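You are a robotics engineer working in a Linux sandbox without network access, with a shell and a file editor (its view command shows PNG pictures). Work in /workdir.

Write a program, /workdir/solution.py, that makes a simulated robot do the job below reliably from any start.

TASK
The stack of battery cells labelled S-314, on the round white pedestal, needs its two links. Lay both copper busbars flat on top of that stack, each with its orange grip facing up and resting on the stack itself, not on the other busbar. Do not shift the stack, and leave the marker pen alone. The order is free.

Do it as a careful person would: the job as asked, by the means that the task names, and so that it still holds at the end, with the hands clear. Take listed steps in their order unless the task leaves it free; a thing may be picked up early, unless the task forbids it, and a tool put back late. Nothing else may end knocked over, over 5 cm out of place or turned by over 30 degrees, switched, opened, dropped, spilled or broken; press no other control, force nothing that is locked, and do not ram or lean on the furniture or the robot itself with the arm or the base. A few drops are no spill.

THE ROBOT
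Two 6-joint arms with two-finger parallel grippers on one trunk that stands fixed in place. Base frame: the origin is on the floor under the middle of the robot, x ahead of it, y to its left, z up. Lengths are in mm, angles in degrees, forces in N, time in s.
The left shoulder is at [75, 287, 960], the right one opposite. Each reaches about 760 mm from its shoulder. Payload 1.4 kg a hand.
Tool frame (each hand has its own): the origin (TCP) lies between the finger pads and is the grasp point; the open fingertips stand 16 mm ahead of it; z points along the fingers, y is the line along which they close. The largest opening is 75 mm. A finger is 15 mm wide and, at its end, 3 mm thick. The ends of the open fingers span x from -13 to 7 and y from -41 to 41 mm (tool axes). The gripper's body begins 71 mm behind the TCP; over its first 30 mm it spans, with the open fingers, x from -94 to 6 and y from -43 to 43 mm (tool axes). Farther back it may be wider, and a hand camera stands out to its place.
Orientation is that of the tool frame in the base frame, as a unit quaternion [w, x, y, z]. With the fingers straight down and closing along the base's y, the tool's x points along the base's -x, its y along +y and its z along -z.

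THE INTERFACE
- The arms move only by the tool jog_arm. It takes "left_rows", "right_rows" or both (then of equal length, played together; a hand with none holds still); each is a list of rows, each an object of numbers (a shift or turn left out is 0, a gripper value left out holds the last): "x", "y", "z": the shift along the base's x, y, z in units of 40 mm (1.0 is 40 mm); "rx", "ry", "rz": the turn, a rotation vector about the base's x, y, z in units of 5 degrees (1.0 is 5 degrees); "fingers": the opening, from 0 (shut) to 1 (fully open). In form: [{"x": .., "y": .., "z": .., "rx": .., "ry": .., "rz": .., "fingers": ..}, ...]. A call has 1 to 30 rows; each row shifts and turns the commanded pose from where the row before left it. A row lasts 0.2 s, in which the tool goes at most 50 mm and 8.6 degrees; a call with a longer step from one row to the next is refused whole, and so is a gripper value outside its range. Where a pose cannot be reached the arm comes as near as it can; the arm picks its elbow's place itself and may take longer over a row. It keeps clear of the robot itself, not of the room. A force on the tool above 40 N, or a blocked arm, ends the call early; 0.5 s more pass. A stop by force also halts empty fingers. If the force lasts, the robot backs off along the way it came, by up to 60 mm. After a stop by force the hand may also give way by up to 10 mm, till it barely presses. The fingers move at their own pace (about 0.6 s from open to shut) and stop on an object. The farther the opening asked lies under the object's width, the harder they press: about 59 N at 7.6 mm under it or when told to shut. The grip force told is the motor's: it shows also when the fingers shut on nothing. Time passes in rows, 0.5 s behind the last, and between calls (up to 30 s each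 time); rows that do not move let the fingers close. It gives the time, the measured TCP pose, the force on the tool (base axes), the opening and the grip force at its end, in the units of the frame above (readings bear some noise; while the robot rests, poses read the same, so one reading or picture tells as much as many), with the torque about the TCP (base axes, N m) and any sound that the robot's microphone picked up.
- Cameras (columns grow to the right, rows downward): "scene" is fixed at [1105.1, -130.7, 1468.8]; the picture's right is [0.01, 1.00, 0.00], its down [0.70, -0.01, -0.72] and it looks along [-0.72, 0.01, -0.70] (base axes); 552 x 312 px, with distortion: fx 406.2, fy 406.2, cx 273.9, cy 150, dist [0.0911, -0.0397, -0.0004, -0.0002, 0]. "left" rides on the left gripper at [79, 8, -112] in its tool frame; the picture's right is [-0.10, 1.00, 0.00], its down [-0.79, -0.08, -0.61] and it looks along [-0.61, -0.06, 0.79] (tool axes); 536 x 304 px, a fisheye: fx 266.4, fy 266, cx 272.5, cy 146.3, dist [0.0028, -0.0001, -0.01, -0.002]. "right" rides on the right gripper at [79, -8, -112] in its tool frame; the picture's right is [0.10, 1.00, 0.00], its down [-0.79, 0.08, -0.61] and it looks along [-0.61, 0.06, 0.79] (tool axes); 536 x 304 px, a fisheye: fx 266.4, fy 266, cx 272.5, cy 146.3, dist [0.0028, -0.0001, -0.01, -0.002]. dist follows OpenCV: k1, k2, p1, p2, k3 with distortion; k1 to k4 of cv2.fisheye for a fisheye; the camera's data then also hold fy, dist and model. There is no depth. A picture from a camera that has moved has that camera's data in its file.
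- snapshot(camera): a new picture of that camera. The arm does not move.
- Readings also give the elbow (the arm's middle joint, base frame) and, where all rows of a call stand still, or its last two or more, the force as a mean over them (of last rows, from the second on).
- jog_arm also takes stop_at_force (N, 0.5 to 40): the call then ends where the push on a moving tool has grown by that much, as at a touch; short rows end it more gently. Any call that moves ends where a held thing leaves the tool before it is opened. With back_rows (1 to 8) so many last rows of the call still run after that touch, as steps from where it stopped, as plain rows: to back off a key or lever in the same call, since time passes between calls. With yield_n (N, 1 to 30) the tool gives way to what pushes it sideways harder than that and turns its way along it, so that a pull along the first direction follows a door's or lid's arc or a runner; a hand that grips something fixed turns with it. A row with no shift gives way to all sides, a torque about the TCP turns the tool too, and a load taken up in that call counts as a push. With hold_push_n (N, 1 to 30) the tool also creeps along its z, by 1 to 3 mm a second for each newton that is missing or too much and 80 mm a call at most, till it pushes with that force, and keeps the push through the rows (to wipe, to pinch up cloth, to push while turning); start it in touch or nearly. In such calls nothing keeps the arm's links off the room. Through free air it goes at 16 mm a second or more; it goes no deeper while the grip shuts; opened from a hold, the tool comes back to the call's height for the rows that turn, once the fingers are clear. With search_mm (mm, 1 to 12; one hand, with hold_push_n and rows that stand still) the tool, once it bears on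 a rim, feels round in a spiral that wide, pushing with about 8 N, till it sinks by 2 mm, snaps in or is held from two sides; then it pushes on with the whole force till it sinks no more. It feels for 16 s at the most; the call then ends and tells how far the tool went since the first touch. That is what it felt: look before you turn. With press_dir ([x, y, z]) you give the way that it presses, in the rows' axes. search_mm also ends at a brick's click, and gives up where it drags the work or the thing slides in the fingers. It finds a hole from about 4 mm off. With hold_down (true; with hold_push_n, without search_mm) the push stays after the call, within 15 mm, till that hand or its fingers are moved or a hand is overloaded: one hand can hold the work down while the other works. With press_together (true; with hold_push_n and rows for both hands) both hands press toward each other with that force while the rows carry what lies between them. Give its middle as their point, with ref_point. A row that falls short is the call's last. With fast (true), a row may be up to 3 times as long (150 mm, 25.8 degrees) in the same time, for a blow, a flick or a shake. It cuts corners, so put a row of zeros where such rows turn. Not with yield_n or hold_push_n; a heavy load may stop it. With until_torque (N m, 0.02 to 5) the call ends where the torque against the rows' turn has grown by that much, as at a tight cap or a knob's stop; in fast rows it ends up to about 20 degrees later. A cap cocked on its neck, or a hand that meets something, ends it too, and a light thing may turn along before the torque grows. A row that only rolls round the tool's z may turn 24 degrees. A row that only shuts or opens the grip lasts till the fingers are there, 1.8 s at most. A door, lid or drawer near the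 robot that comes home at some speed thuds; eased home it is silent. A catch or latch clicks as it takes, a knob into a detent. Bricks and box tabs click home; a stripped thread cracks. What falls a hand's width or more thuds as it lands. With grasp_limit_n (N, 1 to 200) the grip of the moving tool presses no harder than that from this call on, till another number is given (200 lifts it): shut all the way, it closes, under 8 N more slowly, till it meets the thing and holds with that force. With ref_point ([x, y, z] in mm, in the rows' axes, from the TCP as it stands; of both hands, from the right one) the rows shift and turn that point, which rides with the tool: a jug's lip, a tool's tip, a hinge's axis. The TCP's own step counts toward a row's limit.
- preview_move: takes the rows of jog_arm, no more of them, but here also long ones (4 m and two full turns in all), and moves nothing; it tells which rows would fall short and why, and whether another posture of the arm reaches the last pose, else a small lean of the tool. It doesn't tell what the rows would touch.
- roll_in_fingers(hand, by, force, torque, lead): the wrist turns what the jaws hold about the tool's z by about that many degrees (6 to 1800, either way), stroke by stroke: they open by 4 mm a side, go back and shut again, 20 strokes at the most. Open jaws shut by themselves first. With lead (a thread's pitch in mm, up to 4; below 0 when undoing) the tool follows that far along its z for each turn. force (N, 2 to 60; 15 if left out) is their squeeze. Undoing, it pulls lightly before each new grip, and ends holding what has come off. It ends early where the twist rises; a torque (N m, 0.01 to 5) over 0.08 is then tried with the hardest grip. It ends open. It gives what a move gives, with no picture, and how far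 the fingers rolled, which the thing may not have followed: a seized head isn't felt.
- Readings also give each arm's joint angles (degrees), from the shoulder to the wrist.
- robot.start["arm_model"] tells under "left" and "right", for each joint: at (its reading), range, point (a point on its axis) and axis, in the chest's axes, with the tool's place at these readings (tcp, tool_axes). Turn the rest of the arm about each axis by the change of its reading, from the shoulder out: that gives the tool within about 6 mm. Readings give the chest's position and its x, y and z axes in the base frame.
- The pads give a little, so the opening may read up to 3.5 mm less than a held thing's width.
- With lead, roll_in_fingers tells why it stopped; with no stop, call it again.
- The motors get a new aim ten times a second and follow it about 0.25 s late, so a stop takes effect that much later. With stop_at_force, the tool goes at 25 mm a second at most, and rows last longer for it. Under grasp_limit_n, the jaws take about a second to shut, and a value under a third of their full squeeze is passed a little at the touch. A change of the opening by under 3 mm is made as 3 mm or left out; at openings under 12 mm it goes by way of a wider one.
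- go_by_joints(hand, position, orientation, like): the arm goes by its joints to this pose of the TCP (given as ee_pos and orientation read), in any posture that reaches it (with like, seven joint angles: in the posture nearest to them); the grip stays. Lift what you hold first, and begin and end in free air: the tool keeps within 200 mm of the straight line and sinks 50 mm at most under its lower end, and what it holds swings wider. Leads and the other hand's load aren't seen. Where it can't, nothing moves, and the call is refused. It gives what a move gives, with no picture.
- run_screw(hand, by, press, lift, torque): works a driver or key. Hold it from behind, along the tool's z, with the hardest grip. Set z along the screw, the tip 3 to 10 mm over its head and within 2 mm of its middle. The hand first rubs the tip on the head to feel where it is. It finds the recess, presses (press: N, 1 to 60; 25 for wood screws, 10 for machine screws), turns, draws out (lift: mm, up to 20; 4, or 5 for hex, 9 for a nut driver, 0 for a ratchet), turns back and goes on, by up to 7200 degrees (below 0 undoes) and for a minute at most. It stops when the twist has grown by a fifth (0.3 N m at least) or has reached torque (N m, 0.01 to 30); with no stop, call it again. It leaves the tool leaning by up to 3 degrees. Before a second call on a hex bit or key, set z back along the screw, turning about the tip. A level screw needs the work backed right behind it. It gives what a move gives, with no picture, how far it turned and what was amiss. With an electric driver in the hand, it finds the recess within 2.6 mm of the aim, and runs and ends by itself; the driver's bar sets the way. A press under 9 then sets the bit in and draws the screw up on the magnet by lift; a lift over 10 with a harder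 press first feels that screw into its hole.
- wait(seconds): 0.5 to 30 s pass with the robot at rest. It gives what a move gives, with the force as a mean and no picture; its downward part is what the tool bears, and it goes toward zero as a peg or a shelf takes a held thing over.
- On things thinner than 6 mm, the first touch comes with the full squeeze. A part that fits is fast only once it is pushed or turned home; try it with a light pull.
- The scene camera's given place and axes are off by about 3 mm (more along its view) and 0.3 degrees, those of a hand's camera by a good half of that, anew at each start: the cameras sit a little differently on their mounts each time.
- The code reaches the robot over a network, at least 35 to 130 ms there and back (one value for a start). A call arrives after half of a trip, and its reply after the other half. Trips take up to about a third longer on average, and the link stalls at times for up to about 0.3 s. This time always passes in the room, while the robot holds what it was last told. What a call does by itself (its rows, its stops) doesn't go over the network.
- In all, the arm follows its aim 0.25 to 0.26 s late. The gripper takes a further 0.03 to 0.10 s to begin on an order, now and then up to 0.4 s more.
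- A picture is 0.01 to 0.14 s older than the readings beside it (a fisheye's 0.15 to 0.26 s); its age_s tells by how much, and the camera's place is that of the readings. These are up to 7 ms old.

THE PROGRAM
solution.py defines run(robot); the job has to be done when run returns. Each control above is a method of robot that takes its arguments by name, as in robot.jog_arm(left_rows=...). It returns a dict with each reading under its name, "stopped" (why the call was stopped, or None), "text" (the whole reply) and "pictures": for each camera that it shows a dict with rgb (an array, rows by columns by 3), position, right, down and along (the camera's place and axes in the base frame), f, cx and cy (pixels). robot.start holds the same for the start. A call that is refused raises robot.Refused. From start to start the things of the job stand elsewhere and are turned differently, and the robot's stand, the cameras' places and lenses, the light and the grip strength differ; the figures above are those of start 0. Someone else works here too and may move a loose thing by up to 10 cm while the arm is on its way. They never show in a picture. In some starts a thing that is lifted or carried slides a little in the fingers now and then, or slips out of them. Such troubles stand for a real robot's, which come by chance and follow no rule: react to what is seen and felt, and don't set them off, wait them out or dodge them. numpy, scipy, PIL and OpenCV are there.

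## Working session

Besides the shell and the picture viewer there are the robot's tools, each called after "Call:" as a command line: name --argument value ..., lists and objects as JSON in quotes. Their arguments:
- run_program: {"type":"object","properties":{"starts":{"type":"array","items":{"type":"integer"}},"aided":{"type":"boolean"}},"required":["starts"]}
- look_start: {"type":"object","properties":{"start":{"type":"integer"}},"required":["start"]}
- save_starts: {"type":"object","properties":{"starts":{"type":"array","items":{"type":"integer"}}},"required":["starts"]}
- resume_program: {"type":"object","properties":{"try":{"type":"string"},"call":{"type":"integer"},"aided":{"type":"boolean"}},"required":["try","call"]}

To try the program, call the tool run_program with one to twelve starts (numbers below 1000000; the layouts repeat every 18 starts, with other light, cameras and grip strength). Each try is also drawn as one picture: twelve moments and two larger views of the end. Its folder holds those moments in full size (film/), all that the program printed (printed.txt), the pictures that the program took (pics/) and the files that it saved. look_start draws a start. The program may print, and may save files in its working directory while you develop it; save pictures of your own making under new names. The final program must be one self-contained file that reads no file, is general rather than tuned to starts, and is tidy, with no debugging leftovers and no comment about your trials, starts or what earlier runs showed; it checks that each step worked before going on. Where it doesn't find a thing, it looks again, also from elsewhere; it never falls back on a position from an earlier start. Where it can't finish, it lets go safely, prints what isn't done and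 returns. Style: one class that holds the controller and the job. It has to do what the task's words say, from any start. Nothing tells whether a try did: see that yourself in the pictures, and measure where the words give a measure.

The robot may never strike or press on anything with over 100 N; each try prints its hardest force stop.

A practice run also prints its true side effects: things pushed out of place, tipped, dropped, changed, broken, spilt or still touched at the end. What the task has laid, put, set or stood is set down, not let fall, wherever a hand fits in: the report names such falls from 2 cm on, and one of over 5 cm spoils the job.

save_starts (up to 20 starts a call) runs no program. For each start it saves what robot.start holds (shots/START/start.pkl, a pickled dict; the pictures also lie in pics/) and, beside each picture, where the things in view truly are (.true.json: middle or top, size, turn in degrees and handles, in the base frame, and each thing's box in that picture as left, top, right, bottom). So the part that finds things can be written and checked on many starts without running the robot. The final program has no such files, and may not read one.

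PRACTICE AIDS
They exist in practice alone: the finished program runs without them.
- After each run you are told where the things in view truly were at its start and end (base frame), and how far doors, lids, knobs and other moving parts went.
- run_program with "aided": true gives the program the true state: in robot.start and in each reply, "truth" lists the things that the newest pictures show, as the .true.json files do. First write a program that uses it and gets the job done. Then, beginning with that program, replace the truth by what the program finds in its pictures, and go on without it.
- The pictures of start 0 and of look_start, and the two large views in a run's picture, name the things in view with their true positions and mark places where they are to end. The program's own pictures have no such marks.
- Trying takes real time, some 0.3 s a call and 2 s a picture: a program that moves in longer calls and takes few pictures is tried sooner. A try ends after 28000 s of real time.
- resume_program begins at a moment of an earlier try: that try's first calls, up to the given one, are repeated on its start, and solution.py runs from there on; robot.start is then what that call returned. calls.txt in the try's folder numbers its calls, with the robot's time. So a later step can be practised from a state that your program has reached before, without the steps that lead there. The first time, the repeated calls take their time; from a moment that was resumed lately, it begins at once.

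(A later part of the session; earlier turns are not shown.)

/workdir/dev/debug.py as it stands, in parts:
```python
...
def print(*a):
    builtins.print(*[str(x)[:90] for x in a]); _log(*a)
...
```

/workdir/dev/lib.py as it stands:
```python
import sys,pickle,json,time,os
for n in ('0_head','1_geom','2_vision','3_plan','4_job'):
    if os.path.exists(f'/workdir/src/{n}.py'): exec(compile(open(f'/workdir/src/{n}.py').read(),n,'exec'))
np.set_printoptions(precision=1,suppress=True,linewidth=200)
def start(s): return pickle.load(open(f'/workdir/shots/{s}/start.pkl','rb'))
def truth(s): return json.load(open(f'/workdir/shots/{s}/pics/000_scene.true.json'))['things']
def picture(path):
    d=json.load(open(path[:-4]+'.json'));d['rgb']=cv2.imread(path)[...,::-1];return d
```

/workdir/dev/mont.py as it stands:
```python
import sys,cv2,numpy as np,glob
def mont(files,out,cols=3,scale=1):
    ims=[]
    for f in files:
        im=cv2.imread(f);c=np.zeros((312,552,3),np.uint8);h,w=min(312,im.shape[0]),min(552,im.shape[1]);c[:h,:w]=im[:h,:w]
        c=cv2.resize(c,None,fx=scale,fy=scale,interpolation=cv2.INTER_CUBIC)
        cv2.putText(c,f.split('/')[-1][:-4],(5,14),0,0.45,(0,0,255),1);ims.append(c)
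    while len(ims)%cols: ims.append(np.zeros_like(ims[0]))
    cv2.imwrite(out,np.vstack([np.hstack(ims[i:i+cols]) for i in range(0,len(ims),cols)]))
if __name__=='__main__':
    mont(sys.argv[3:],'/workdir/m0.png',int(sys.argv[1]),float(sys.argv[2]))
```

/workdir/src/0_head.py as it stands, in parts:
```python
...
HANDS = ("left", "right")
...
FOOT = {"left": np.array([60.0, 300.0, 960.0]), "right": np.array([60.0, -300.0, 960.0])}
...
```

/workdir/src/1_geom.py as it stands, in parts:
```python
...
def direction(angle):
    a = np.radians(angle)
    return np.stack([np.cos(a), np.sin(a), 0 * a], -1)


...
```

View /workdir/runs/031_start62/film.png

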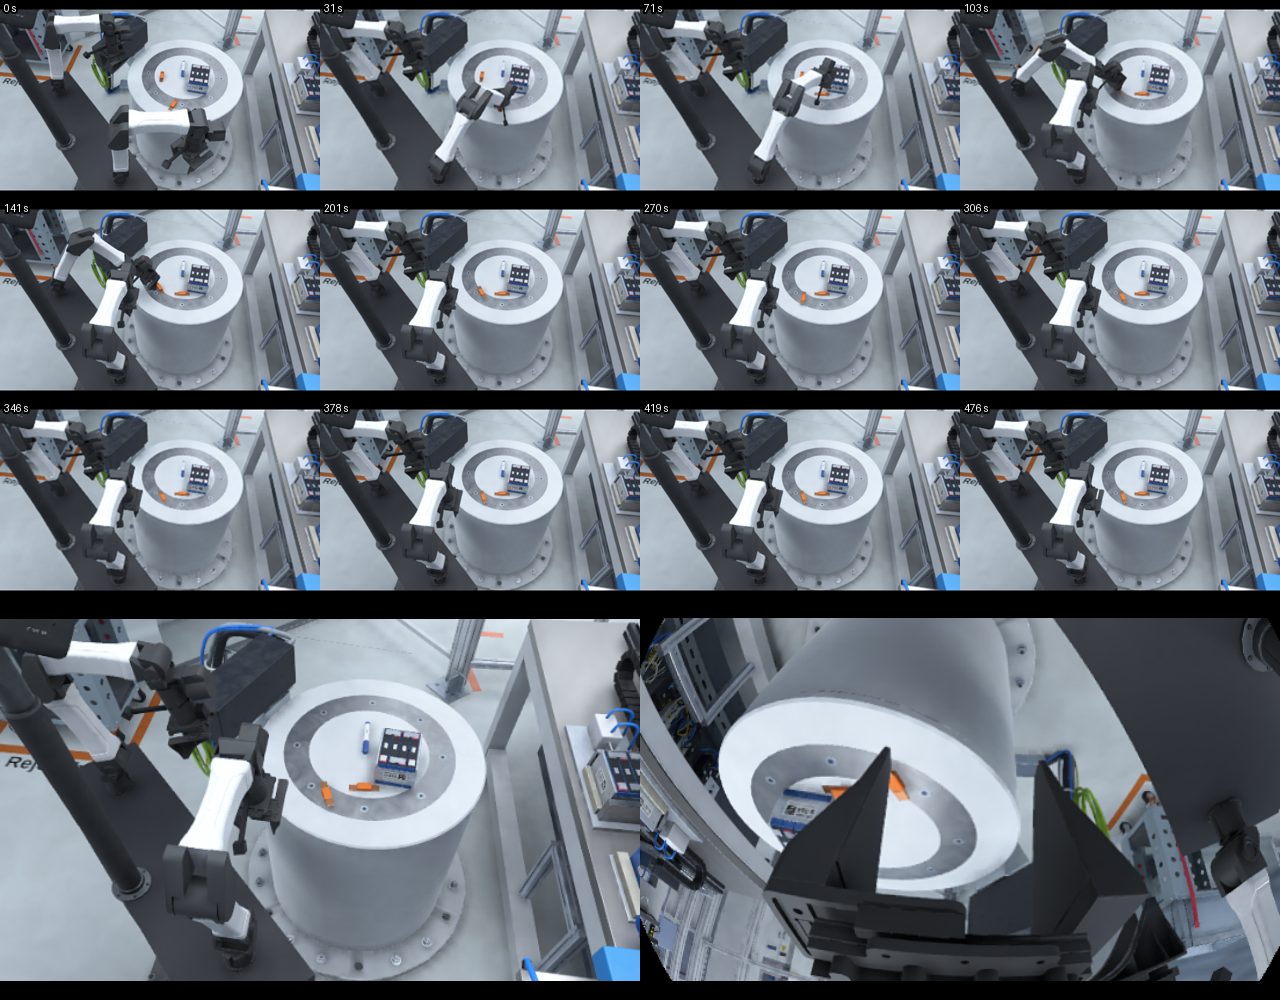

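```bash
cd /workdir && grep -E "^(27[0-9]|28[0-9]|3[2-7][0-9]) " runs/031_start62/log.txt | cut -c1-150; grep -E "^(32[5-9]|33[0-9]|34[01]|35[2-9]|36[0-9]) " runs/031_start62/cmd.txt | cut -c1-175
```

```text
270 survey stack [761.  -74.5] y-141 [525.7 -27.7 770. ] y42 r0 m0.09 s1.01 | [632. -73. 770.] y141 r0 m0.08 s1.00 [630 -70 777 y-40 t0] [520 -28 777 
270 choose_grasp right ends=False cost 14 head 42 tilt 45 layer right [630 -70 777 y-40 t0] [520 -28 777 y-138 t180]
276 sight d[ 7.2 13.9  6.1] E[ 0.8 -0.4 -0.8] miss[-64.1  -7.9  39.2] r0 m0.03 str338 [630 -70 777 y-40 t0] [520 -28 777 y-138 t180]
278 sight d[ 4.2 12.3  5.4] E[-1.9 -3.8  0.3] miss[-9.5  0.6 20.9] r0 m0.07 str381 [630 -70 777 y-40 t0] [520 -28 777 y-138 t180]
281 touch_down err [-2.2 -2.   0.6] str369 [630 -70 777 y-40 t0] [520 -28 777 y-138 t180]
281 sight d[ 8.9 16.1  3. ] E[-4.9 -3.2  0.7] miss[-12.3   0.9   3.1] r0 m0.13 str367 [630 -70 777 y-40 t0] [520 -28 777 y-138 t180]
283 sight d[ 6.6 14.2  5.8] E[-5.3 -3.4  0.3] miss[-10.5  -1.8  20. ] r0 m0.09 str367 [630 -70 777 y-40 t0] [520 -28 777 y-138 t180]
286 touch_down err [-0.  -0.7  2.5] str371 [630 -70 777 y-40 t0] [520 -28 777 y-138 t180]
286 sight d[ 8.2 14.9  3.5] E[-9.  -3.4  1.8] miss[-5.   1.3  4.9] r0 m0.14 str371 [630 -70 777 y-40 t0] [520 -28 777 y-138 t180]
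289 check_hold [ 8.5  3.6 15.9] rot[-77.5  -4.7 -48.1] w24.5 [630 -70 777 y-40 t0] [515 -29 809 y-139 t177]
325 sight d[-2.7  5.1  4.1] E[-0.6 -1.8  0.7] miss[-55.1  -2.5  43.3] r180 m0.03 str389 [630 -70 777 y-40 t0] [522 -21 777 y-106 t180]
327 sight d[-2.4 11.   3.2] E[-1.  -2.2  1.2] miss[-17.6  -1.1  21.6] r180 m0.03 str399 [630 -70 777 y-40 t0] [522 -21 777 y-106 t180]
330 touch_down err [1.1 1.9 4.1] str401 [630 -70 777 y-40 t0] [522 -21 777 y-106 t180]
330 sight d[-4.4  7.6 -2. ] E[ -4.1 -10.8  -0.5] miss[ 5.  -3.  11.9] r180 m0.14 str402 [630 -70 777 y-40 t0] [522 -21 777 y-106 t180]
332 sight d[-1.7 11.6 -1.6] E[ -0.8 -12.6   0.4] miss[-14.5   1.3  27. ] r180 m0.14 str358 [630 -70 777 y-40 t0] [522 -21 777 y-106 t180]
336 touch_down err [ 5.6 -6.2 17.1] str372 [630 -70 777 y-40 t0] [522 -21 777 y-106 t180]
336 sight d[-4.1 13.9  3.2] E[-0.1 -9.1  5. ] miss[-12.8  -6.6   9. ] r180 m0.13 str374 [630 -70 777 y-40 t0] [522 -21 777 y-106 t180]
337 sight d[-3.6 19.6 -3. ] E[ -1.9 -14.    2.2] miss[-11.4  -2.7  31.3] r180 m0.23 str393 [630 -70 777 y-40 t0] [522 -21 777 y-106 t180]
341 touch_down err [12.1 -6.3 20. ] str370 [630 -70 777 y-40 t0] [522 -21 777 y-106 t180]
341 sight d[-3.4 21.9  0.7] E[  1.  -11.7   2.8] miss[-12.4 -13.2  14.8] r180 m0.17 str372 [630 -70 777 y-40 t0] [522 -21 777 y-106 t180]
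346 survey stack [761.  -74.5] y-141 [526.7 -19.3 770. ] y-106 r180 m0.10 s1.01 | [632. -73. 770.] y141 r0 m0.08 s1.00 [630 -70 777 y-40 t0] [522 -21 
346 choose_grasp left ends=False cost 37 head 321 tilt 49 layer right [630 -70 777 y-40 t0] [522 -21 777 y-106 t180]
354 sight d[ 10.3 -10.8   6.5] E[ 1.5 -4.2 -3.3] miss[-54.9  -1.3  37.4] r0 m0.02 str440 [630 -70 777 y-40 t0] [522 -21 777 y-106 t180]
356 sight d[  7.1 -11.7   7.8] E[ 3.1 -4.9 -2.2] miss[-7.7  7.  11.8] r0 m0.01 str470 [630 -70 777 y-40 t0] [522 -21 777 y-106 t180]
359 touch_down err [ 15.  -10.1   6.6] str472 [630 -70 777 y-40 t0] [522 -21 777 y-107 t180]
359 sight d[ 5.  -9.3  8.5] E[ 2.5 -3.6 -3.3] miss[19.1  1.9  4.1] r0 m0.03 str484 [630 -70 777 y-40 t0] [522 -21 777 y-107 t180]
361 sight d[10.8 -9.8  8.5] E[ 2.5 -4.8 -3.2] miss[-9.3 -5.5 21.4] r0 m0.01 str471 [630 -70 777 y-40 t0] [522 -21 777 y-107 t180]
365 touch_down err [ 17.8 -16.1   5. ] str474 
365 sight d[ 4.7 -9.   8.3] E[ 2.3 -3.7 -3.1] miss[25.8  3.4  2.3] r0 m0.02 str491 
366 sight d[  9.7 -10.8   8.6] E[ 2.2 -4.7 -3.3] miss[-11.7  -2.9  18.3] r0 m0.01 str469 [630 -70 777 y-40 t0] [524 -23 777 y-113 t180]
370 touch_down err [ 19.5 -14.3   4.9] str475 [630 -70 777 y-40 t0] [524 -23 777 y-113 t180]
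370 sight d[ 4.9 -8.5  8.1] E[ 2.2 -3.9 -3.1] miss[26.5  4.3  2.4] r0 m0.10 str490 [630 -70 777 y-40 t0] [524 -23 777 y-113 t180]
378 survey stack [761.  -74.6] y-141 [529.5 -22.7 770. ] y65 r0 m0.09 s1.01 | [631.9 -73.  770. ] y141 r0 m0.08 s1.00 
378 choose_grasp right ends=True cost 9 head 335 tilt 45 layer right 
325 move/travel/come_near/approach/take right p [ 502.  -102.2  831. ] lead [-0.8  0.1 -7.9] q [15.5 37.3 96.  19.2 36.7 49.4] qa-q [ 1.2 -0.1 -0.4] F [0.2, 0.7, 1.1] [630 -70
327 move/approach/take/step/work right p [511.3 -59.8 809.2] lead [ 1.7  0.9 -4. ] q [19.8 43.2 92.6 12.8 36.3 44.7] qa-q [ 0.6  0.1 -1.2] F [-8.8, -3.7, 1.6] [630 -70 777 y-4
328 move/touch_down/approach/take right p [515.4 -43.1 791.5] lead [ 0.3  0.2 -5.8] q [21.5 46.7 91.5  8.5 35.5 43. ] qa-q [ 0.9 -0.2 -0.5] F [-1.6, -1.5, 2.3] [630 -70 777 y-
329 move/lift/touch_down/approach right p [515.2 -42.7 790.7] lead [-0.7  0.5 -9.5] q [21.6 46.8 91.5  8.5 35.3 43. ] qa-q [ 1.3  0.  -1.1] F [-5.7, -3.2, 2.6] [630 -70 777 y-
330 touch_down/approach/take/step right p [515.4 -42.8 791.6] lead [-0.2  0.1 -0.9] q [21.6 46.7 91.4  8.7 35.3 43. ] qa-q [ 0.1  0.1 -0.2] F [0.1, -1.1, 0.4] [630 -70 777 y-4
332 move/approach/take/step/work right p [507.1 -61.4 800.2] lead [-0.1  0.3  6.6] q [ 18.3  41.2 106.   -9.4  40.5  40.7] qa-q [-0.9  0.6 -0.6] F [3.2, 0.9, -1.5] [630 -70 77
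334 move/touch_down/approach/take right p [516.1 -55.5 788.2] lead [ -1.7   4.4 -16.1] q [ 17.6  46.  101.2  -8.9  43.7  37.6] qa-q [ 2.7 -0.1 -2.6] F [-8.7, -3.9, 11.0] [630 
335 move/lift/touch_down/approach right p [517.8 -57.1 789.3] lead [-0.3  1.1 -8.9] q [ 17.3  45.9 101.   -8.8  43.6  37.5] qa-q [ 1.5 -0.2 -1.2] F [-5.2, -1.2, 4.4] [630 -70 
336 touch_down/approach/take/step right p [518.2 -56.8 790.2] lead [-0.4 -0.3 -0.9] q [ 17.3  45.8 101.   -8.8  43.7  37.4] qa-q [0.1 0.  0.1] F [-0.5, -0.8, 0.6] [630 -70 777
337 move/approach/take/step/work right p [512.1 -53.2 803.1] lead [ 3.5  2.8 10.5] q [18.2 45.  94.7  6.1 44.4 46.6] qa-q [-0.7 -0.9  0.8] F [0.2, -0.1, -1.7] [630 -70 777 y-4
339 move/touch_down/approach/take right p [521.3 -49.9 789.8] lead [-16.6   6.  -24.5] q [ 18.4  46.  101.5 -11.4  42.4  38.7] qa-q [ 3.2  1.2 -2.4] F [2.0, -2.1, 12.2] [630 -
340 move/lift/touch_down/approach right p [522.2 -50.5 790.5] lead [ -6.7   1.5 -13.3] q [ 18.3  46.  101.3 -11.2  42.3  38.6] qa-q [ 1.5  0.7 -1.2] F [1.7, -0.8, 5.9] [630 -7
341 touch_down/approach/take/step right p [523.  -50.9 791.3] lead [-0.8  0.4 -0.8] q [ 18.3  45.8 101.4 -11.4  42.   38.4] qa-q [ 0.1 -0.1  0.2] F [1.6, 0.3, 0.7] [630 -70 77
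354 move/travel/come_near/approach/take left p [574.8 -25.8 823.8] lead [-8.3  6.7 -4.6] q [-31.1  52.2  76.9   1.8  -5.6  -3.8] qa-q [-1.2  2.6 -0.1] F [0.4, -0.8, 0.7] [630 
356 move/approach/take/step/work left p [612.1 -52.9 802.4] lead [-3.6  1.8 -1.9] q [-31.3  63.5  62.7   0.5  -6.8  -6.5] qa-q [-0.4  0.8  0.4] F [-5.9, 3.8, 1.0] [630 -70 777
357 move/touch_down/approach/take left p [616.6 -66.  794.7] lead [-4.9  2.3 -8.2] q [-32.7  66.6  59.3  -0.4  -4.3  -6.5] qa-q [-0.1  1.7 -0.8] F [-4.5, 4.2, 1.8] [630 -70 77
358 move/lift/touch_down/approach left p [622.4 -69.1 794.3] lead [ -6.3   2.  -11.1] q [-32.8  68.1  57.   -0.4  -3.6  -5.9] qa-q [ 0.   1.9 -0.9] F [-9.5, 6.7, 3.8] [630 -70
359 touch_down/approach/take/step left p [626.7 -72.3 797.1] lead [-4.3  3.2 -2.8] q [-32.8  69.1  54.5   0.5  -3.3  -5. ] qa-q [-1.1  2.5 -1. ] F [-7.3, 4.8, 1.4] [630 -70 77
361 move/approach/take/step/work left p [606.  -58.8 812.1] lead [-3.9  6.7  9.9] q [-32.3  62.4  61.9   3.4  -6.   -7. ] qa-q [-2.9  3.3 -0.5] F [5.3, -3.7, -1.1] [630 -70 77
363 move/touch_down/approach/take left p [620.4 -65.2 794.8] lead [-4.   7.3 -8.3] q [-32.1  67.7  56.8   1.4  -6.   -7. ] qa-q [-0.7  3.1 -1.6] F [-4.9, 2.1, 2.3] [630 -70 77
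364 move/lift/touch_down/approach left p [627.4 -71.  794.4] lead [ -6.1   7.2 -11.3] q [-32.2  69.8  53.3   1.6  -5.7  -6.2] qa-q [-0.7  3.2 -1.2] F [-13.3, 8.2, 3.8] [630 -7
365 touch_down/approach/take/step left p [632.6 -75.  795.6] lead [-5.2  4.  -1.2] q [-32.3  71.5  50.    2.7  -5.2  -5.2] qa-q [-1.7  3.3 -1.1] F [-7.6, 4.7, 0.9] 
366 move/approach/take/step/work left p [605.3 -56.2 809.1] lead [-2.7  3.5 14.2] q [-32.1  62.1  63.3   2.1  -5.8  -6.6] qa-q [-2.8  2.3  0.1] F [3.1, -1.7, -1.4] [630 -70 77
368 move/touch_down/approach/take left p [622.8 -65.7 794.9] lead [-6.8  6.8 -8.3] q [-31.9  68.1  56.3   1.1  -6.1  -6.8] qa-q [-1.   3.3 -1. ] F [-6.6, 4.0, 2.1] [630 -70 77
369 move/lift/touch_down/approach left p [629.5 -70.  794.8] lead [ -5.8   5.7 -11.6] q [-32.   69.9  53.5   0.9  -5.5  -6. ] qa-q [-0.3  2.5 -0.8] F [-7.2, 4.1, 4.2] [630 -70
```

```bash
cd /workdir && cat > dev/t8.py <<'EOF'
exec(open('/workdir/dev/lib.py').read())
import glob,re
def rows(d):
    last={}
    for l in open(d+'/cmd.txt'):
        m=re.match(r'(\d+) (\S+) (\w+) p \[(.*?)\] lead \[(.*?)\] q \[(.*?)\] qa-q \[(.*?)\]',l)
        t,name,h=m.groups()[:3];p,lead,q,lag=(np.array(x.split(),float) for x in m.groups()[3:])
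        sw=np.degrees(lead@direction(q[0]+90)/np.linalg.norm((p-FOOT[h])[:2]))
        if h in last: yield name,h,q,q-last[h],np.r_[sw,lag]
        last[h]=q
for d in sorted(glob.glob('/workdir/runs/0[23][019]_start*')):
    if not os.path.exists(d+'/cmd.txt'): continue
    R=[r for r in rows(d) if r[0].startswith('move') and 'touch_down' not in r[0] and 'rest' not in r[0]]
    for h in HANDS:
        X=[r for r in R if r[1]==h]
        if len(X)<8: continue
        o=''
        for j in range(4):
            a=[[r[4][j] for r in X if r[3][j]*s>1.5 and 'travel' not in r[0]] for s in (1,-1)]
            o+=' | '+' '.join(f'{np.mean(x):5.1f}±{np.std(x):.1f}' if len(x)>1 else '    -    ' for x in a)
        print(d[14:],h[0],o)
EOF
python3 dev/t8.py
```

```text
020_start22 r  |   0.2±0.1     -     |   0.8±0.1  -0.8±0.4 |     -      -1.0±0.3 |   0.5±0.5     -    
021_start1 r  |     -         -     |     -      -0.9±0.0 |     -      -0.9±0.3 |   0.6±0.0     -    
029_start126 r  |     -         -     |   0.8±0.3  -1.2±0.4 |   0.3±0.3  -0.5±0.7 |   0.2±0.5  -1.2±0.4
029_start127 l  |     -         -     |     -      -0.9±0.0 |     -       0.2±0.2 |  -1.1±0.2     -    
029_start127 r  |   0.1±0.0  -0.2±0.0 |   0.9±0.2  -0.9±0.2 |     -      -0.7±0.3 |   0.4±0.4  -0.3±0.2
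029_start128 r  |     -         -     |   0.8±0.2  -0.9±0.1 |     -      -0.6±0.5 |   0.4±0.6     -    
029_start129 r  |     -      -0.1±0.0 |   0.8±0.1  -1.0±0.2 |     -      -0.6±0.4 |   0.3±0.5  -0.8±0.5
029_start130 r  |   0.1±0.0  -0.1±0.1 |   0.6±0.3  -1.4±0.3 |   1.0±0.6  -0.2±0.4 |   0.0±0.5  -1.1±0.7
029_start131 r  |     -         -     |   1.0±0.3  -1.1±0.2 |  -0.5±0.2  -0.9±0.4 |   0.4±0.4     -    
029_start132 r  |     -         -     |   1.1±0.2  -0.6±0.3 |     -      -1.3±0.5 |   0.8±0.6  -0.7±0.1
029_start133 r  |     -      -0.1±0.0 |   0.9±0.2  -1.0±0.3 |     -      -0.8±0.5 |   0.4±0.6  -1.2±0.1
029_start134 r  |     -      -0.0±0.0 |   1.0±0.2  -0.7±0.2 |     -      -1.2±0.5 |   0.4±0.4  -0.9±0.0
029_start135 r  |     -      -0.1±0.0 |   1.0±0.1  -1.0±0.2 |  -0.0±0.3  -1.0±0.4 |   0.4±0.4  -0.5±0.6
029_start136 l  |     -         -     |   0.7±0.2  -1.2±0.2 |     -      -0.3±0.3 |   0.3±0.3     -    
029_start136 r  |     -      -0.2±0.0 |   0.9±0.1  -1.2±0.2 |   0.1±0.1  -0.6±0.4 |   0.1±0.5  -0.8±0.3
029_start137 r  |     -         -     |   0.9±0.0  -0.9±0.2 |     -      -0.8±0.2 |   0.3±0.4  -0.7±0.4
030_start138 r  |   0.1±0.0     -     |   0.7±0.3  -1.2±0.2 |  -0.2±0.2  -0.6±0.4 |   0.4±0.3     -    
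030_start139 r  |     -         -     |   1.2±0.7  -1.2±0.2 |     -      -0.4±0.8 |  -0.1±0.5     -    
030_start140 r  |     -      -0.1±0.1 |   0.7±0.4  -1.4±0.4 |   1.6±0.3  -0.1±1.0 |   0.0±0.6  -1.4±1.2
030_start141 l  |   0.2±0.1     -     |   0.8±0.3  -1.2±0.2 |  -0.3±0.1  -0.6±0.4 |   0.3±0.4  -0.6±0.3
030_start142 r  |   0.1±0.0     -     |   0.7±0.3  -1.1±0.2 |   0.1±0.6  -0.4±0.6 |  -0.0±0.5  -0.5±0.6
030_start143 r  |   0.2±0.0  -0.1±0.1 |   1.1±0.2  -0.9±0.1 |   0.0±0.5  -0.9±0.4 |   0.4±0.4  -1.3±0.6
031_start138 r  |   0.1±0.0     -     |   0.8±0.1  -1.2±0.3 |     -      -0.5±0.4 |   0.2±0.2     -    
031_start139 r  |     -         -     |   0.8±0.3  -1.2±0.3 |   0.0±0.4  -0.5±0.6 |  -0.2±0.5  -0.7±0.4
031_start140 r  |   0.1±0.1  -0.1±0.0 |   1.2±0.4  -0.7±0.4 |  -0.4±0.9  -0.9±1.0 |   0.7±0.6  -0.1±0.5
031_start141 l  |   0.0±0.1  -0.2±0.0 |   1.0±0.4  -0.9±0.4 |  -0.4±0.6  -1.0±1.1 |   0.6±0.6  -0.6±0.5
031_start142 r  |     -         -     |   0.8±0.3  -0.9±0.3 |     -      -0.7±0.3 |   0.3±0.3     -    
031_start62 l  |     -         -     |   0.4±0.6  -1.8±0.7 |   2.0±0.9  -0.1±0.8 |   0.2±0.5     -    
031_start62 r  |   0.0±0.0  -0.0±0.1 |   0.9±0.3  -0.9±0.3 |   0.3±0.4  -0.7±0.7 |   0.3±0.5  -0.4±0.4
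031_start77 r  |   0.0±0.1  -0.2±0.0 |   0.9±0.3  -1.2±0.2 |  -0.4±0.6  -1.2±0.4 |   0.5±0.5  -0.2±0.5
031_start96 r  |   0.2±0.1  -0.1±0.1 |   1.1±0.2  -0.9±0.3 |  -0.4±0.4  -1.1±0.5 |   0.2±0.5  -0.7±0.5
```

```bash
cd /workdir && grep -E -A0 "^(14[0-9]|1[5-9][0-9]) |   correct" runs/031_start139/log.txt | cut -c1-150 | sed -n 4,28p; grep -E "^(15[0-9]|16[0-9]|17[0-7]) " runs/031_start139/cmd.txt | cut -c1-230 | sed 's/F \[.*\] \[\(.*\)\] \[.*/ [\1]/'
```

```text
--
   correct 2.7 [ 2.  -1.3] off [ 5.5 -1.5  2.5] 1.1 tilt 82.0
--
141 check_hold [11.2 -0.9 23.9] rot[ 0.7 -1.5 -2.3] w42.8 [554 -15 808 y-1 t0] [769 -34 868 y-72 t0]
147 check_hold [12.4 -1.1 23.6] rot[ 2.2 -1.5 -1.5] w42.8 [727 -44 903 y-70 t28] [769 -34 868 y-72 t0]
147 hover [733.2 -41.3 866. ] y-70 tilt 70 cost 6 err [ -2.2  -1.1 -12.1] [727 -44 903 y-70 t28] [769 -34 868 y-72 t0]
154 touch_down err [ 2.  -1.3 -1.7] str482 [732 -43 879 y-68 t30] [769 -34 868 y-72 t0]
154 measure_held ok seen 0.92 m0.06 err [0.3 0.8] 0 [732 -43 879 y-68 t30] [769 -34 868 y-72 t0]
   correct 4.8 [ 3.9 -0.2] off [ 1.7 -1.3  0.8] -1.0 tilt 70.0
162 touch_down err [-2.  -1.7 -1.3] str478 [724 -46 878 y-70 t29] [769 -34 868 y-72 t0]
162 measure_held ok seen 0.96 m0.11 err [-1.8  0.4] -0 [724 -46 878 y-70 t29] [769 -34 868 y-72 t0]
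   correct 7.6 [-6.3 -3.7] off [ 8.   2.4 -0.5] -0.5 tilt 70.0
169 touch_down err [ 1.6 -0.1  1.3] str485 [734 -39 879 y-70 t30] [769 -34 868 y-72 t0]
169 measure_held ok seen 0.93 m0.07 err [1.7 0.3] 1 [734 -39 879 y-70 t30] [769 -34 868 y-72 t0]
   correct 8.7 [7.3 3.2] off [ 0.7 -0.8  0.8] -1.8 tilt 70.0
177 touch_down err [-3.4 -3.3 -2. ] str477 [721 -45 876 y-71 t29] [769 -34 868 y-72 t0]
177 measure_held ok seen 0.98 m0.13 err [-1.2  0. ] 1 [721 -45 876 y-71 t29] [769 -34 868 y-72 t0]
   correct 9.4 [-8.6 -3.1] off [ 9.3  2.3 -1.2] -1.2 tilt 70.0
184 touch_down err [ 2.3 -0.4  2.1] str486 [735 -38 879 y-70 t31] [769 -34 868 y-72 t0]
184 measure_held ok seen 0.93 m0.07 err [2.1 0.7] 0 [735 -38 879 y-70 t31] [769 -34 868 y-72 t0]
   correct 10.1 [8.8 4.7] off [ 0.6 -2.4  0.9] -1.6 tilt 70.0
192 touch_down err [-1.7 -1.4 -2.2] str476 [722 -44 877 y-71 t29] [769 -34 868 y-72 t0]
192 measure_held ok seen 0.96 m0.12 err [-1.2  0.1] 1 [722 -44 877 y-71 t29] [769 -34 868 y-72 t0]
   correct 8.2 [-7.7 -2. ] off [ 8.3 -0.4 -1.3] -1.2 tilt 70.0
195 let_go  [723 -44 873 y-71 t0] [769 -34 868 y-72 t0]
150 move/touch_down/lay/staged right p [721.2 -51.3 893.5] lead [ 1.2 -0.6 -3.2] q [19.7 62.5 55.  -6.   3.7 -0.9] qa-q [ 0.4  0.3 -1. ]  [727 -44 881 y-68 t28]
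151 move/lift/touch_down/lay right p [722.1 -51.1 890.4] lead [ -1.9  -3.3 -15.7] q [19.6 62.9 55.1 -6.8  3.8 -0.9] qa-q [ 0.9  0.7 -0.3]  [728 -44 878 y-68 t29]
152 touch_down/lay/staged/step right p [723.8 -50.6 890.5] lead [ -3.6  -3.8 -19.8] q [19.6 63.2 54.9 -7.5  3.8 -0.8] qa-q [ 1.   1.1 -0.2]  [730 -43 878 y-68 t29]
153 touch_down/lay/staged/step right p [724.7 -50.5 890.2] lead [ -4.5  -3.9 -23.5] q [19.6 63.3 55.4 -8.6  3.8 -0.9] qa-q [1.3 0.9 0.3]  [731 -43 879 y-68 t30]
154 touch_down/lay/staged/step right p [725.  -50.3 891.3] lead [-0.3 -0.2 -1.1] q [19.6 63.2 55.6 -9.   3.8 -0.9] qa-q [ 0.1 -0.2  0.4]  [732 -43 879 y-68 t30]
156 move/lift/lay/staged/step right p [722.9 -51.  907.3] lead [ 3.1  1.1 23.8] q [19.7 61.9 53.1 -3.8  3.7 -0.9] qa-q [-1.6 -0.2 -0.7]  [729 -44 893 y-68 t29]
157 move/lay/staged/step/work right p [717.7 -50.3 908.3] lead [ 0.9  3.9 18.2] q [20.4 60.3 56.  -5.   1.1 -2.2] qa-q [-1.5  0.6 -1.4]  [725 -47 894 y-70 t29]
158 move/touch_down/lay/staged right p [715.7 -49.7 895.6] lead [ 1.1  2.3 -6.9] q [20.6 60.9 57.5 -6.7  0.8 -2.1] qa-q [ 0.9  0.3 -1.8]  [723 -46 883 y-70 t28]
159 move/lift/touch_down/lay right p [715.1 -50.1 888.7] lead [ -1.8   1.1 -11.6] q [20.6 61.4 57.8 -7.1  0.7 -2.1] qa-q [ 0.9  0.5 -0.8]  [722 -47 876 y-70 t28]
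160 touch_down/lay/staged/step right p [715.3 -49.9 888.6] lead [ -2.    0.9 -15.5] q [20.6 61.4 57.9 -7.4  0.8 -2.1] qa-q [ 1.2  0.7 -1.1]  [723 -47 877 y-70 t28]
161 touch_down/lay/staged/step right p [716.3 -49.5 889.3] lead [ -3.    0.5 -20.2] q [20.6 61.4 58.3 -8.5  0.8 -2.1] qa-q [ 1.6  0.5 -0.5]  [724 -46 878 y-70 t29]
162 touch_down/lay/staged/step right p [717.  -49.9 890. ] lead [-0.7  0.4 -0.7] q [20.5 61.5 57.9 -8.2  0.9 -2.1] qa-q [-0.1  0.4 -0.3]  [724 -46 878 y-70 t29]
163 move/lift/lay/staged/step right p [713.8 -50.6 904.2] lead [ 4.2  1.1 25.3] q [20.5 60.1 55.9 -3.1  0.8 -2.2] qa-q [-1.5 -0.6 -0.5]  [721 -47 889 y-70 t27]
165 move/lay/staged/step/work right p [723.6 -45.1 909.7] lead [ 2.8  2.3 -1.6] q [20.6 62.4 51.9 -3.5  1.2 -1.9] qa-q [ 0.9 -0.8 -0.8]  [731 -41 897 y-70 t29]
166 move/touch_down/lay/staged right p [724.4 -45.1 892.3] lead [-0.9  0.5 -5.2] q [20.5 64.  52.6 -5.5  1.5 -1.8] qa-q [ 0.2  0.8 -0.9]  [731 -41 880 y-70 t29]
167 move/lift/touch_down/lay right p [726.  -44.8 890.3] lead [ -3.8  -0.4 -17. ] q [20.5 64.4 52.8 -6.8  1.6 -1.7] qa-q [1.  0.6 0.2]  [733 -40 878 y-70 t30]
168 touch_down/lay/staged/step right p [726.6 -44.5 890.5] lead [ -4.4  -0.7 -21.2] q [20.5 64.5 52.9 -7.3  1.5 -1.7] qa-q [1.3 0.7 0.1]  [734 -40 878 y-70 t30]
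169 touch_down/lay/staged/step right p [727.  -44.7 891.3] lead [-0.4  0.2 -0.8] q [20.5 64.3 53.4 -8.1  1.5 -1.8] qa-q [ 0.1 -0.5  0.8]  [734 -39 879 y-70 t30]
170 move/lift/lay/staged/step right p [723.6 -47.5 905.8] lead [ 4.4  3.2 25.5] q [20.3 62.4 52.6 -4.1  1.6 -1.8] qa-q [-1.  -1.9  0.5]  [730 -41 892 y-70 t29]
172 move/lay/staged/step/work right p [715.8 -50.6 908.7] lead [ 1.7  4.9 17.8] q [20.7 59.5 57.5 -6.  -0.2 -2.4] qa-q [-1.  -0.4 -0.6]  [723 -47 894 y-71 t29]
172 move/touch_down/lay/staged right p [715.1 -48.7 898. ] lead [ 0.5  2.3 -9.2] q [20.9 60.3 58.6 -8.1 -0.2 -2.4] qa-q [ 1.2 -0.4 -0.6]  [723 -46 886 y-71 t29]
174 move/lift/touch_down/lay right p [713.1 -50.4 888.5] lead [-0.5  2.7 -9. ] q [20.8 60.7 59.5 -8.5  0.  -2.4] qa-q [ 1.  -0.  -0.8]  [720 -46 876 y-71 t28]
175 touch_down/lay/staged/step right p [713.5 -49.  888.1] lead [ -0.9   1.3 -12.6] q [20.9 60.8 59.9 -9.6 -0.1 -2.5] qa-q [ 1.3 -0.2 -0.2]  [721 -46 876 y-71 t29]
176 touch_down/lay/staged/step right p [713.9 -49.  888.5] lead [ -1.3   1.3 -17. ] q [20.9 60.8 59.7 -9.4 -0.1 -2.5] qa-q [ 1.6  0.2 -1. ]  [721 -46 877 y-71 t29]
177 touch_down/lay/staged/step right p [714.5 -50.8 889.3] lead [-0.6  1.8 -0.8] q [20.7 60.7 59.7 -9.3  0.  -2.5] qa-q [ 0.1 -0.  -0.1]  [721 -45 876 y-71 t29]
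```

```bash
cd /workdir && cat > dev/pics.py <<'EOF'
import glob,os,re,sys
d='/workdir/runs/'+sys.argv[1]
calls=[float(l.split()[1]) for l in open(d+'/calls.txt') if re.match(r'\d+ [\d.]+ s snapshot',l)]
pics=[p for p in sorted(glob.glob(d+'/pics/*.png')) if not os.path.basename(p).startswith('000')]
kind=sys.argv[4] if len(sys.argv)>4 else 't.png'
print(' '.join(p for p,t in zip(pics,calls) if float(sys.argv[2])<=t<=float(sys.argv[3]) and kind in p))
EOF
python3 dev/mont.py 3 1 $(python3 dev/pics.py 031_start62 250 262) $(python3 dev/pics.py 031_start62 274 282 | cut -d' ' -f1,3) $(python3 dev/pics.py 031_start62 323 342) && echo ok
```

```text
ok
```

View /workdir/m0.png

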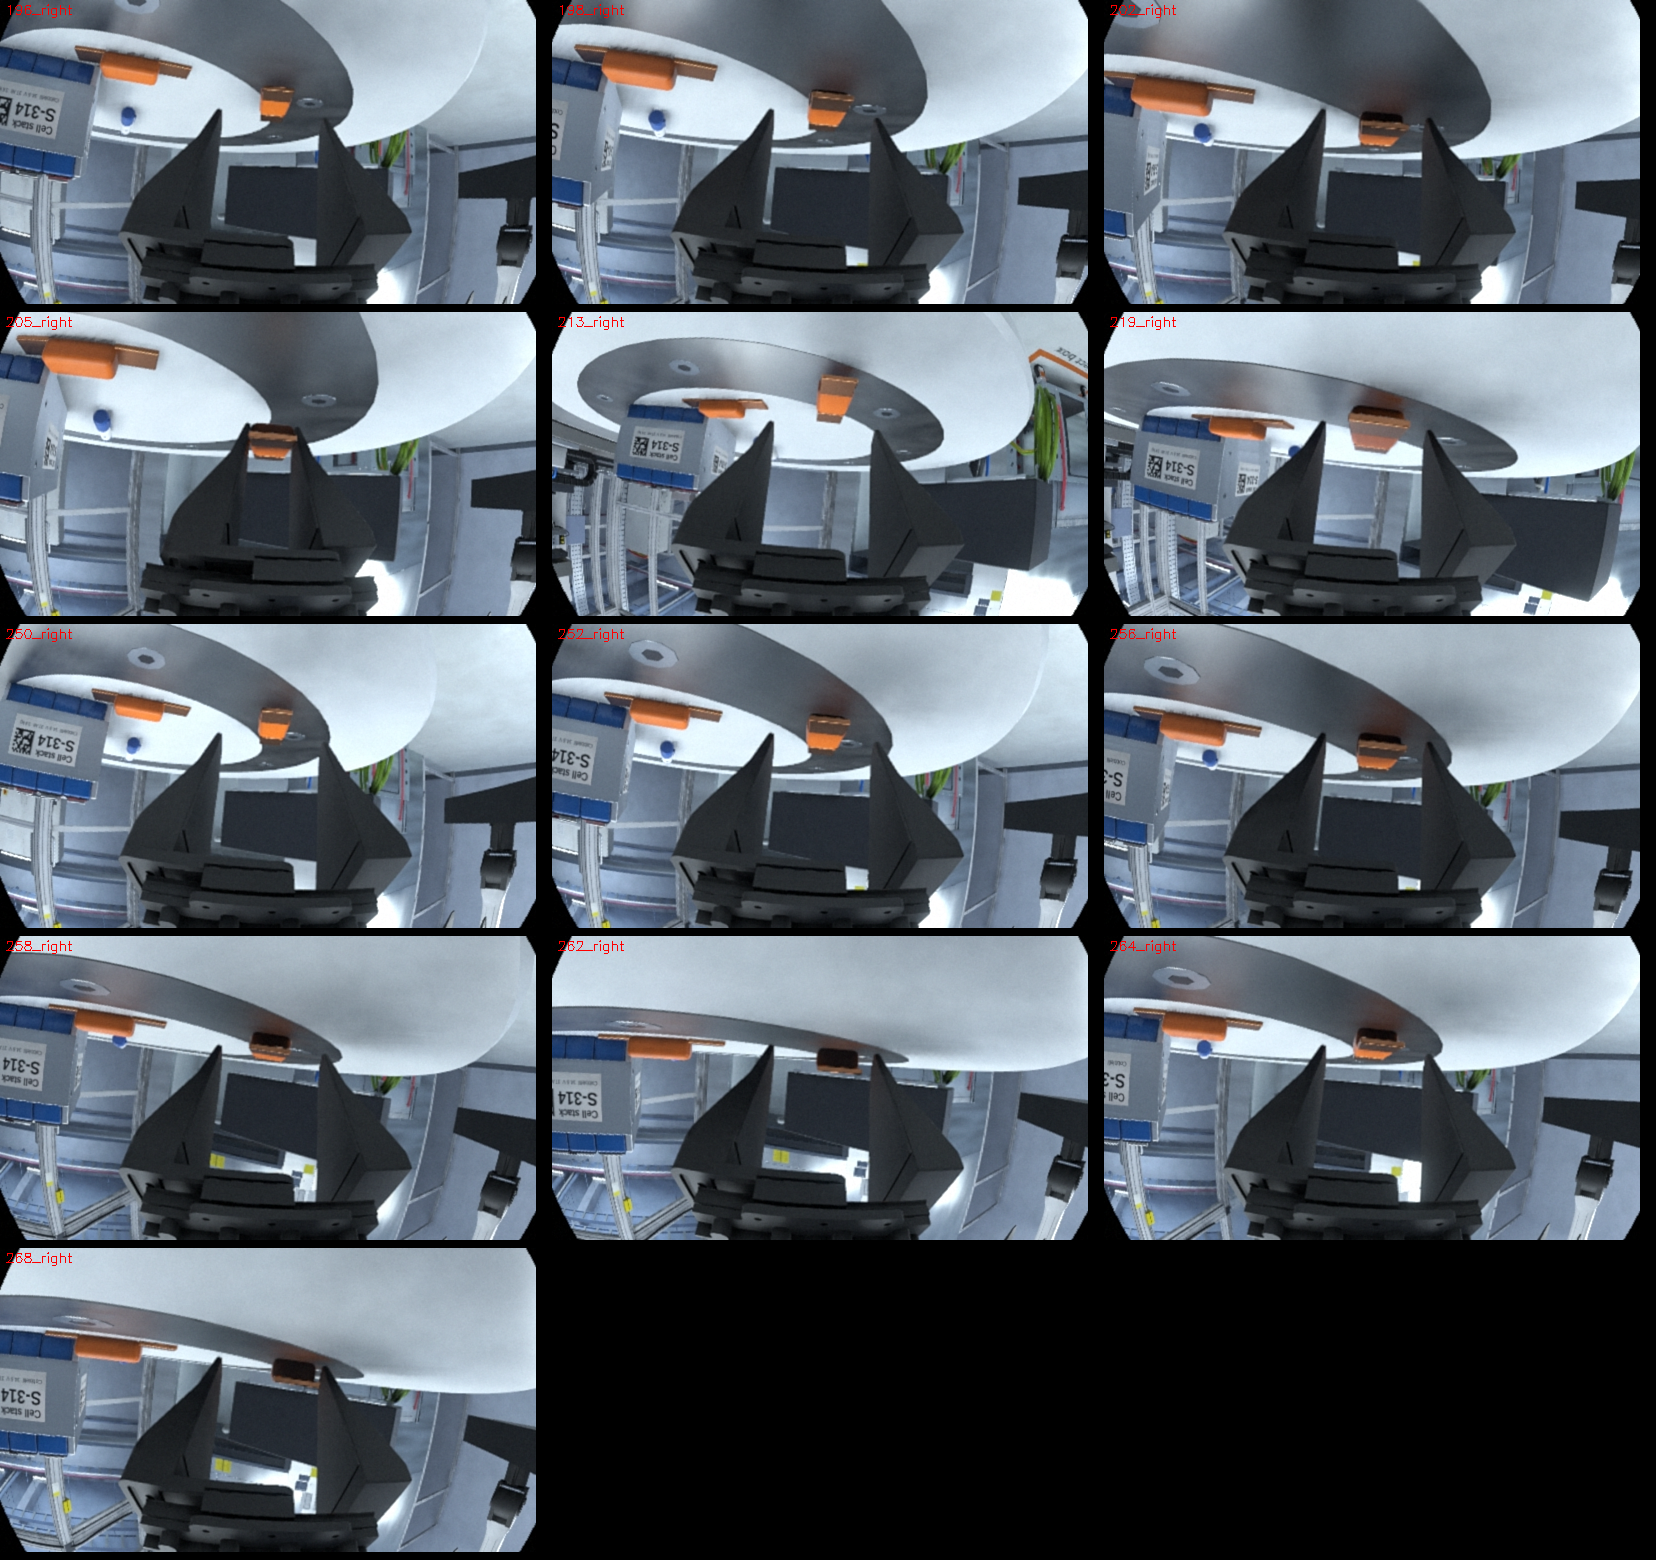

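```bash
cd /workdir && awk '/STAGED/{n++} n==2' runs/031_start77/log.txt | cut -c1-200 | head -40; awk '/STAGED/{n++} n==2' runs/031_start140/log.txt | cut -c1-200 | head -16;  awk '/STAGED/{n++} n==2' runs/031_start141/log.txt | cut -c1-200 | head -24
```

```text
STAGED as fallen
231 survey stack [799.9 -57.7] y-135 [758.7 -94.  863.5] y138 r0 m0.06 s1.08 mg6 way[-24.8  10.3 -20.3] laid=True | [785.6 -62.1 863.5] y125 r0 m0.03 s1.12 mg6 way[ 11.2 -31.3 -35.8] laid=True [740 -7
231 choose_grasp right ends=True cost 50 head 408 tilt 82 layer right [740 -78 873 y136 t0] [772 -51 868 y-55 t0]
238 sight d[-7.2 19.  -7.6] E[-1.5 -4.9 -2. ] miss[-104.5    7.5   77.7] r0 m0.06 str492 [740 -78 873 y136 t0] [772 -51 868 y-55 t0]
245 touch_down err [-4.1 -3.2  7. ] str472 [741 -78 873 y136 t0] [772 -51 868 y-55 t0]
250 touch_down err [-3.5 -2.   5.9] str472 [741 -78 873 y136 t0] [772 -51 868 y-55 t0]
Setback: the fingers did not close on the grip.
259 survey stack [800.7 -58.2] y-134 [786.  -61.9 863.5] y126 r0 m0.03 s1.10 mg6 way[ 11.3 -31.6 -35.9] laid=True | [749.1 -70.8 863.5] y116 r0 m0.03 s1.07 mg-15 way[-27.7   0.5 -10.5] laid=False [730
259 choose_grasp right ends=True cost 31 head 386 tilt 78 layer right [730 -56 873 y116 t0] [772 -51 868 y-55 t0]
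266 sight d[-12.6   8.7  -3.4] E[-8.  -8.4 -9.5] miss[-48.7 -30.   76.3] r0 m0.14 str492 [730 -56 873 y116 t0] [772 -51 868 y-55 t0]
275 touch_down err [-1.4  1.3 -2.9] str427 [730 -56 873 y116 t0] [772 -51 868 y-55 t0]
Setback: the fingers did not close on the grip.
284 survey stack [800.8 -58.2] y-134 [786.2 -61.8 863.5] y126 r0 m0.03 s1.10 mg6 way[ 11.7 -31.7 -36.4] laid=True | [749.2 -70.8 863.5] y116 r0 m0.03 s1.07 mg-15 way[-27.8   0.5 -10.5] laid=False [730
284 choose_grasp right ends=True cost 51 head 386 tilt 78 layer right [730 -56 873 y116 t0] [772 -51 868 y-55 t0]
291 sight d[-11.6   9.6  -3.9] E[-7.4 -7.9 -9.3] miss[-52.7 -28.4  70.7] r0 m0.14 str492 [730 -56 873 y116 t0] [772 -51 868 y-55 t0]
301 touch_down err [-2.7  0.9 -3.2] str431 [730 -56 873 y116 t0] [772 -51 868 y-55 t0]
Setback: the fingers did not close on the grip.
310 survey stack [804.7 -56.7] y-135 [789.5 -60.8 863.5] y126 r0 m0.03 s1.11 mg6 way[ 11.6 -30.9 -36.3] laid=True | [752.3 -69.4 863.5] y115 r0 m0.03 s1.05 mg-15 way[-29.    1.5 -11.5] laid=False [733
310 choose_grasp right ends=True cost 71 head 385 tilt 82 layer right [733 -54 873 y115 t0] [776 -50 868 y-55 t0]
317 sight d[-13.5   8.2  -3.3] E[ -8.3  -8.1 -10. ] miss[-54.6 -30.2  74.4] r0 m0.15 str488 [733 -54 873 y115 t0] [776 -50 868 y-55 t0]
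324 touch_down err [-1.9  1.4  8.7] str430 [733 -54 873 y115 t0] [776 -50 868 y-55 t0]
330 touch_down err [-2.2  0.4  6.5] str430 [733 -54 873 y115 t0] [776 -50 868 y-55 t0]
Setback: the fingers did not close on the grip.
338 survey stack [804.6 -56.7] y-135 [789.7 -60.8 863.5] y126 r0 m0.03 s1.11 mg6 way[ 11.5 -31.  -36.2] laid=True | [752.2 -69.4 863.5] y115 r0 m0.03 s1.05 mg-15 way[-28.7   1.5 -11.5] laid=False [733
338 choose_grasp right ends=True cost 91 head 385 tilt 82 layer right [733 -54 873 y115 t0] [776 -50 868 y-55 t0]
345 sight d[-11.9   9.3  -3.8] E[-7.6 -8.3 -9.4] miss[-57.7 -27.5  71.6] r0 m0.14 str487 [733 -54 873 y115 t0] [776 -50 868 y-55 t0]
352 touch_down err [-2.1  1.7  9.6] str432 [733 -54 873 y115 t0] [776 -50 868 y-55 t0]
358 touch_down err [-2.   1.3  9. ] str432 [733 -54 873 y115 t0] [776 -50 868 y-55 t0]
363 touch_down err [-1.7  2.4  8.9] str432 [733 -54 873 y115 t0] [776 -50 868 y-55 t0]
Setback: the fingers did not get round the grip.
370 survey stack [804.7 -56.7] y-135 [789.7 -60.8 863.5] y126 r0 m0.03 s1.11 mg6 way[ 11.5 -31.  -36.2] laid=True | [752.2 -69.4 863.5] y115 r0 m0.03 s1.06 mg-15 way[-28.8   1.5 -11.5] laid=False [733
370 choose_grasp right ends=True cost 111 head 385 tilt 82 layer right [733 -54 873 y115 t0] [776 -50 868 y-55 t0]
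378 sight d[-12.4   9.2  -3.6] E[-7.7 -7.2 -9.9] miss[-58.9 -29.1  67.7] r0 m0.14 str488 [733 -54 873 y115 t0] [776 -50 868 y-55 t0]
387 touch_down err [-1.7  1.3  5.6] str433 [733 -54 873 y115 t0] [776 -50 868 y-55 t0]
Setback: the fingers did not close on the grip.
Not done: 1 of the two busbars not seen lying on the stack (the fingers did not close on the grip).
STAGED as fallen
235 survey stack [ 699. -150.] y54 [ 682.9 -160.8  863.5] y-44 r0 m0.05 s1.04 mg7 way[  7.7 -26.2 -32.4] laid=True | [ 711.6 -133.4  863.5] y139 r0 m0.05 s1.04 mg14 way[  7.5 -23.7 -32.4] laid=True [6
235 choose_grasp right ends=True cost 35 head 46 tilt 66 layer right [685 -163 868 y136 t0] [715 -134 868 y139 t0]
242 sight d[ 8.4  1.2 -9.4] E[  0.5 -18.6   4.7] miss[-32.9  12.8  86.3] r0 m0.13 str467 [685 -163 868 y136 t0] [715 -134 868 y139 t0]
248 touch_down err [ 2.   0.1 12.3] str409 [685 -163 868 y136 t0] [715 -134 868 y139 t0]
253 touch_down err [-0.4  1.6 11.9] str409 [685 -163 868 y136 t0] [715 -134 868 y139 t0]
258 touch_down err [-0.   3.5 11.8] str409 [685 -163 868 y136 t0] [715 -134 868 y139 t0]
Setback: the fingers did not get round the grip.
265 survey stack [ 699.  -149.9] y54 [ 682.9 -160.8  863.5] y-44 r0 m0.05 s1.04 mg7 way[  7.7 -26.2 -32.5] laid=True | [ 711.6 -133.3  863.5] y139 r0 m0.05 s1.04 mg14 way[  7.6 -23.7 -32.5] laid=True 
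265 choose_grasp right ends=True cost 55 head 46 tilt 66 layer right [685 -163 868 y136 t0] [715 -134 868 y139 t0]
272 sight d[  5.9  -3.  -11.2] E[-1.4  0.7  2.3] miss[-56.    6.3  75.4] r0 m0.13 str469 [685 -163 868 y136 t0] [715 -134 868 y139 t0]
281 touch_down err [1.9 1.4 0. ] str453 [685 -162 868 y136 t0] [715 -134 868 y139 t0]
284 check_hold [ 5.2  2.8 23. ] rot[-3.1 10.6  0.3] w43.0 [681 -161 899 y137 t1] [715 -134 868 y139 t0]
286 check_hold [ 5.2  2.6 23.4] rot[-3.1  9.9  0.2] w43.0 [687 -165 892 y136 t1] [715 -134 868 y139 t0]
286 hover [ 685.9 -165.   861. ] y-41 tilt 66 cost 4 err [-2.9  2.5 -6.8] [687 -165 892 y136 t1] [715 -134 868 y139 t0]
293 touch_down err [-2.1  2.1  3.9] str456 [688 -167 868 y136 t1] [715 -134 868 y139 t0]
STAGED as fallen
201 survey stack [ 675.  -141.1] y126 [ 637.2 -101.8  863.5] y31 r0 m0.06 s1.19 mg5 way[-25.7   9.6 -19.6] laid=True | [ 671.6 -132.5  863.5] y37 r0 m0.05 s1.21 mg12 way[ 22.1 -35.5 -47.1] laid=True [
201 choose_grasp left ends=True cost 33 head 301 tilt 74 layer left [642 -102 873 y-148 t0] [674 -131 868 y37 t0]
208 sight d[ 7.6  5.6 -0.4] E[ 2.8 -2.6  8.5] miss[-68.3  -3.5  59.3] r0 m0.06 str492 [642 -102 873 y-148 t0] [674 -131 868 y37 t0]
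213 touch_down err [0.7 0.9 9.7] str446 [642 -102 873 y-148 t0] [674 -131 868 y37 t0]
223 touch_down err [ 1.8  1.5 -8.6] str446 [642 -102 873 y-148 t0] [674 -131 868 y37 t0]
228 touch_down err [ 1.5  3.  11.5] str446 [642 -102 873 y-148 t0] [674 -131 868 y37 t0]
Setback: the fingers did not get round the grip.
235 survey stack [ 675.1 -141.1] y126 [ 637.1 -101.8  863.5] y31 r0 m0.06 s1.19 mg5 way[-25.8   9.6 -19.6] laid=True | [ 671.6 -132.5  863.5] y37 r0 m0.05 s1.21 mg12 way[ 22.  -35.5 -47. ] laid=True [
235 choose_grasp left ends=True cost 53 head 301 tilt 74 layer left [642 -102 873 y-148 t0] [674 -131 868 y37 t0]
242 sight d[ 7.8  5.  -0.8] E[ 2.3 -3.   6.9] miss[-69.   -4.7  62.6] r0 m0.06 str491 [642 -102 873 y-148 t0] [674 -131 868 y37 t0]
248 touch_down err [-0.4  6.5  2.1] str449 [642 -102 873 y-148 t0] [674 -131 868 y37 t0]
253 touch_down err [0.  4.5 6.3] str449 [642 -102 873 y-148 t0] [674 -131 868 y37 t0]
Setback: the fingers did not close on the grip.
260 survey stack [ 675.  -141.1] y126 [ 651.8 -100.4  863.5] y26 r0 m0.04 s1.10 mg8 way[-22.5   2.1 -12.1] laid=True | [ 671.5 -132.   863.5] y38 r0 m0.04 s1.08 mg12 way[ 21.1 -35.1 -46.1] laid=True [
260 choose_grasp left ends=True cost 36 head 296 tilt 82 layer left [656 -100 873 y-153 t0] [674 -131 868 y37 t0]
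267 sight d[ 8.  -1.4 -3.7] E[-2.1 -3.3 -1.8] miss[-91.8 -33.4  68.6] r0 m0.06 str491 [656 -100 873 y-153 t0] [674 -131 868 y37 t0]
274 touch_down err [1.  5.5 5.4] str487 [656 -100 873 y-153 t0] [674 -131 868 y37 t0]
278 check_hold [11.5  1.7 28.7] rot[-2.4 42.1  2.8] w42.9 [656 -98 897 y-154 t2] [674 -131 868 y37 t0]
280 check_hold [11.   1.5 28.7] rot[-2.2 43.   3.4] w42.9 [644 -98 910 y-145 t17] [674 -131 868 y37 t0]
280 hover [ 641. -101.  866.] y-144 tilt 70 cost 6 err [-1.4  2.1 -4.8] [644 -98 910 y-145 t17] [674 -131 868 y37 t0]
286 touch_down err [-1.5  3.1 -2.6] str482 [643 -98 877 y-144 t16] [674 -131 868 y37 t0]
286 measure_held ok seen 1.16 m0.05 err [-0.1 -1. ] -3 [643 -98 877 y-144 t16] [674 -131 868 y37 t0]
   correct 4.8 [-1.8  3. ] off [12.1 -1.6  0.8] 0.1 tilt 70.0
```

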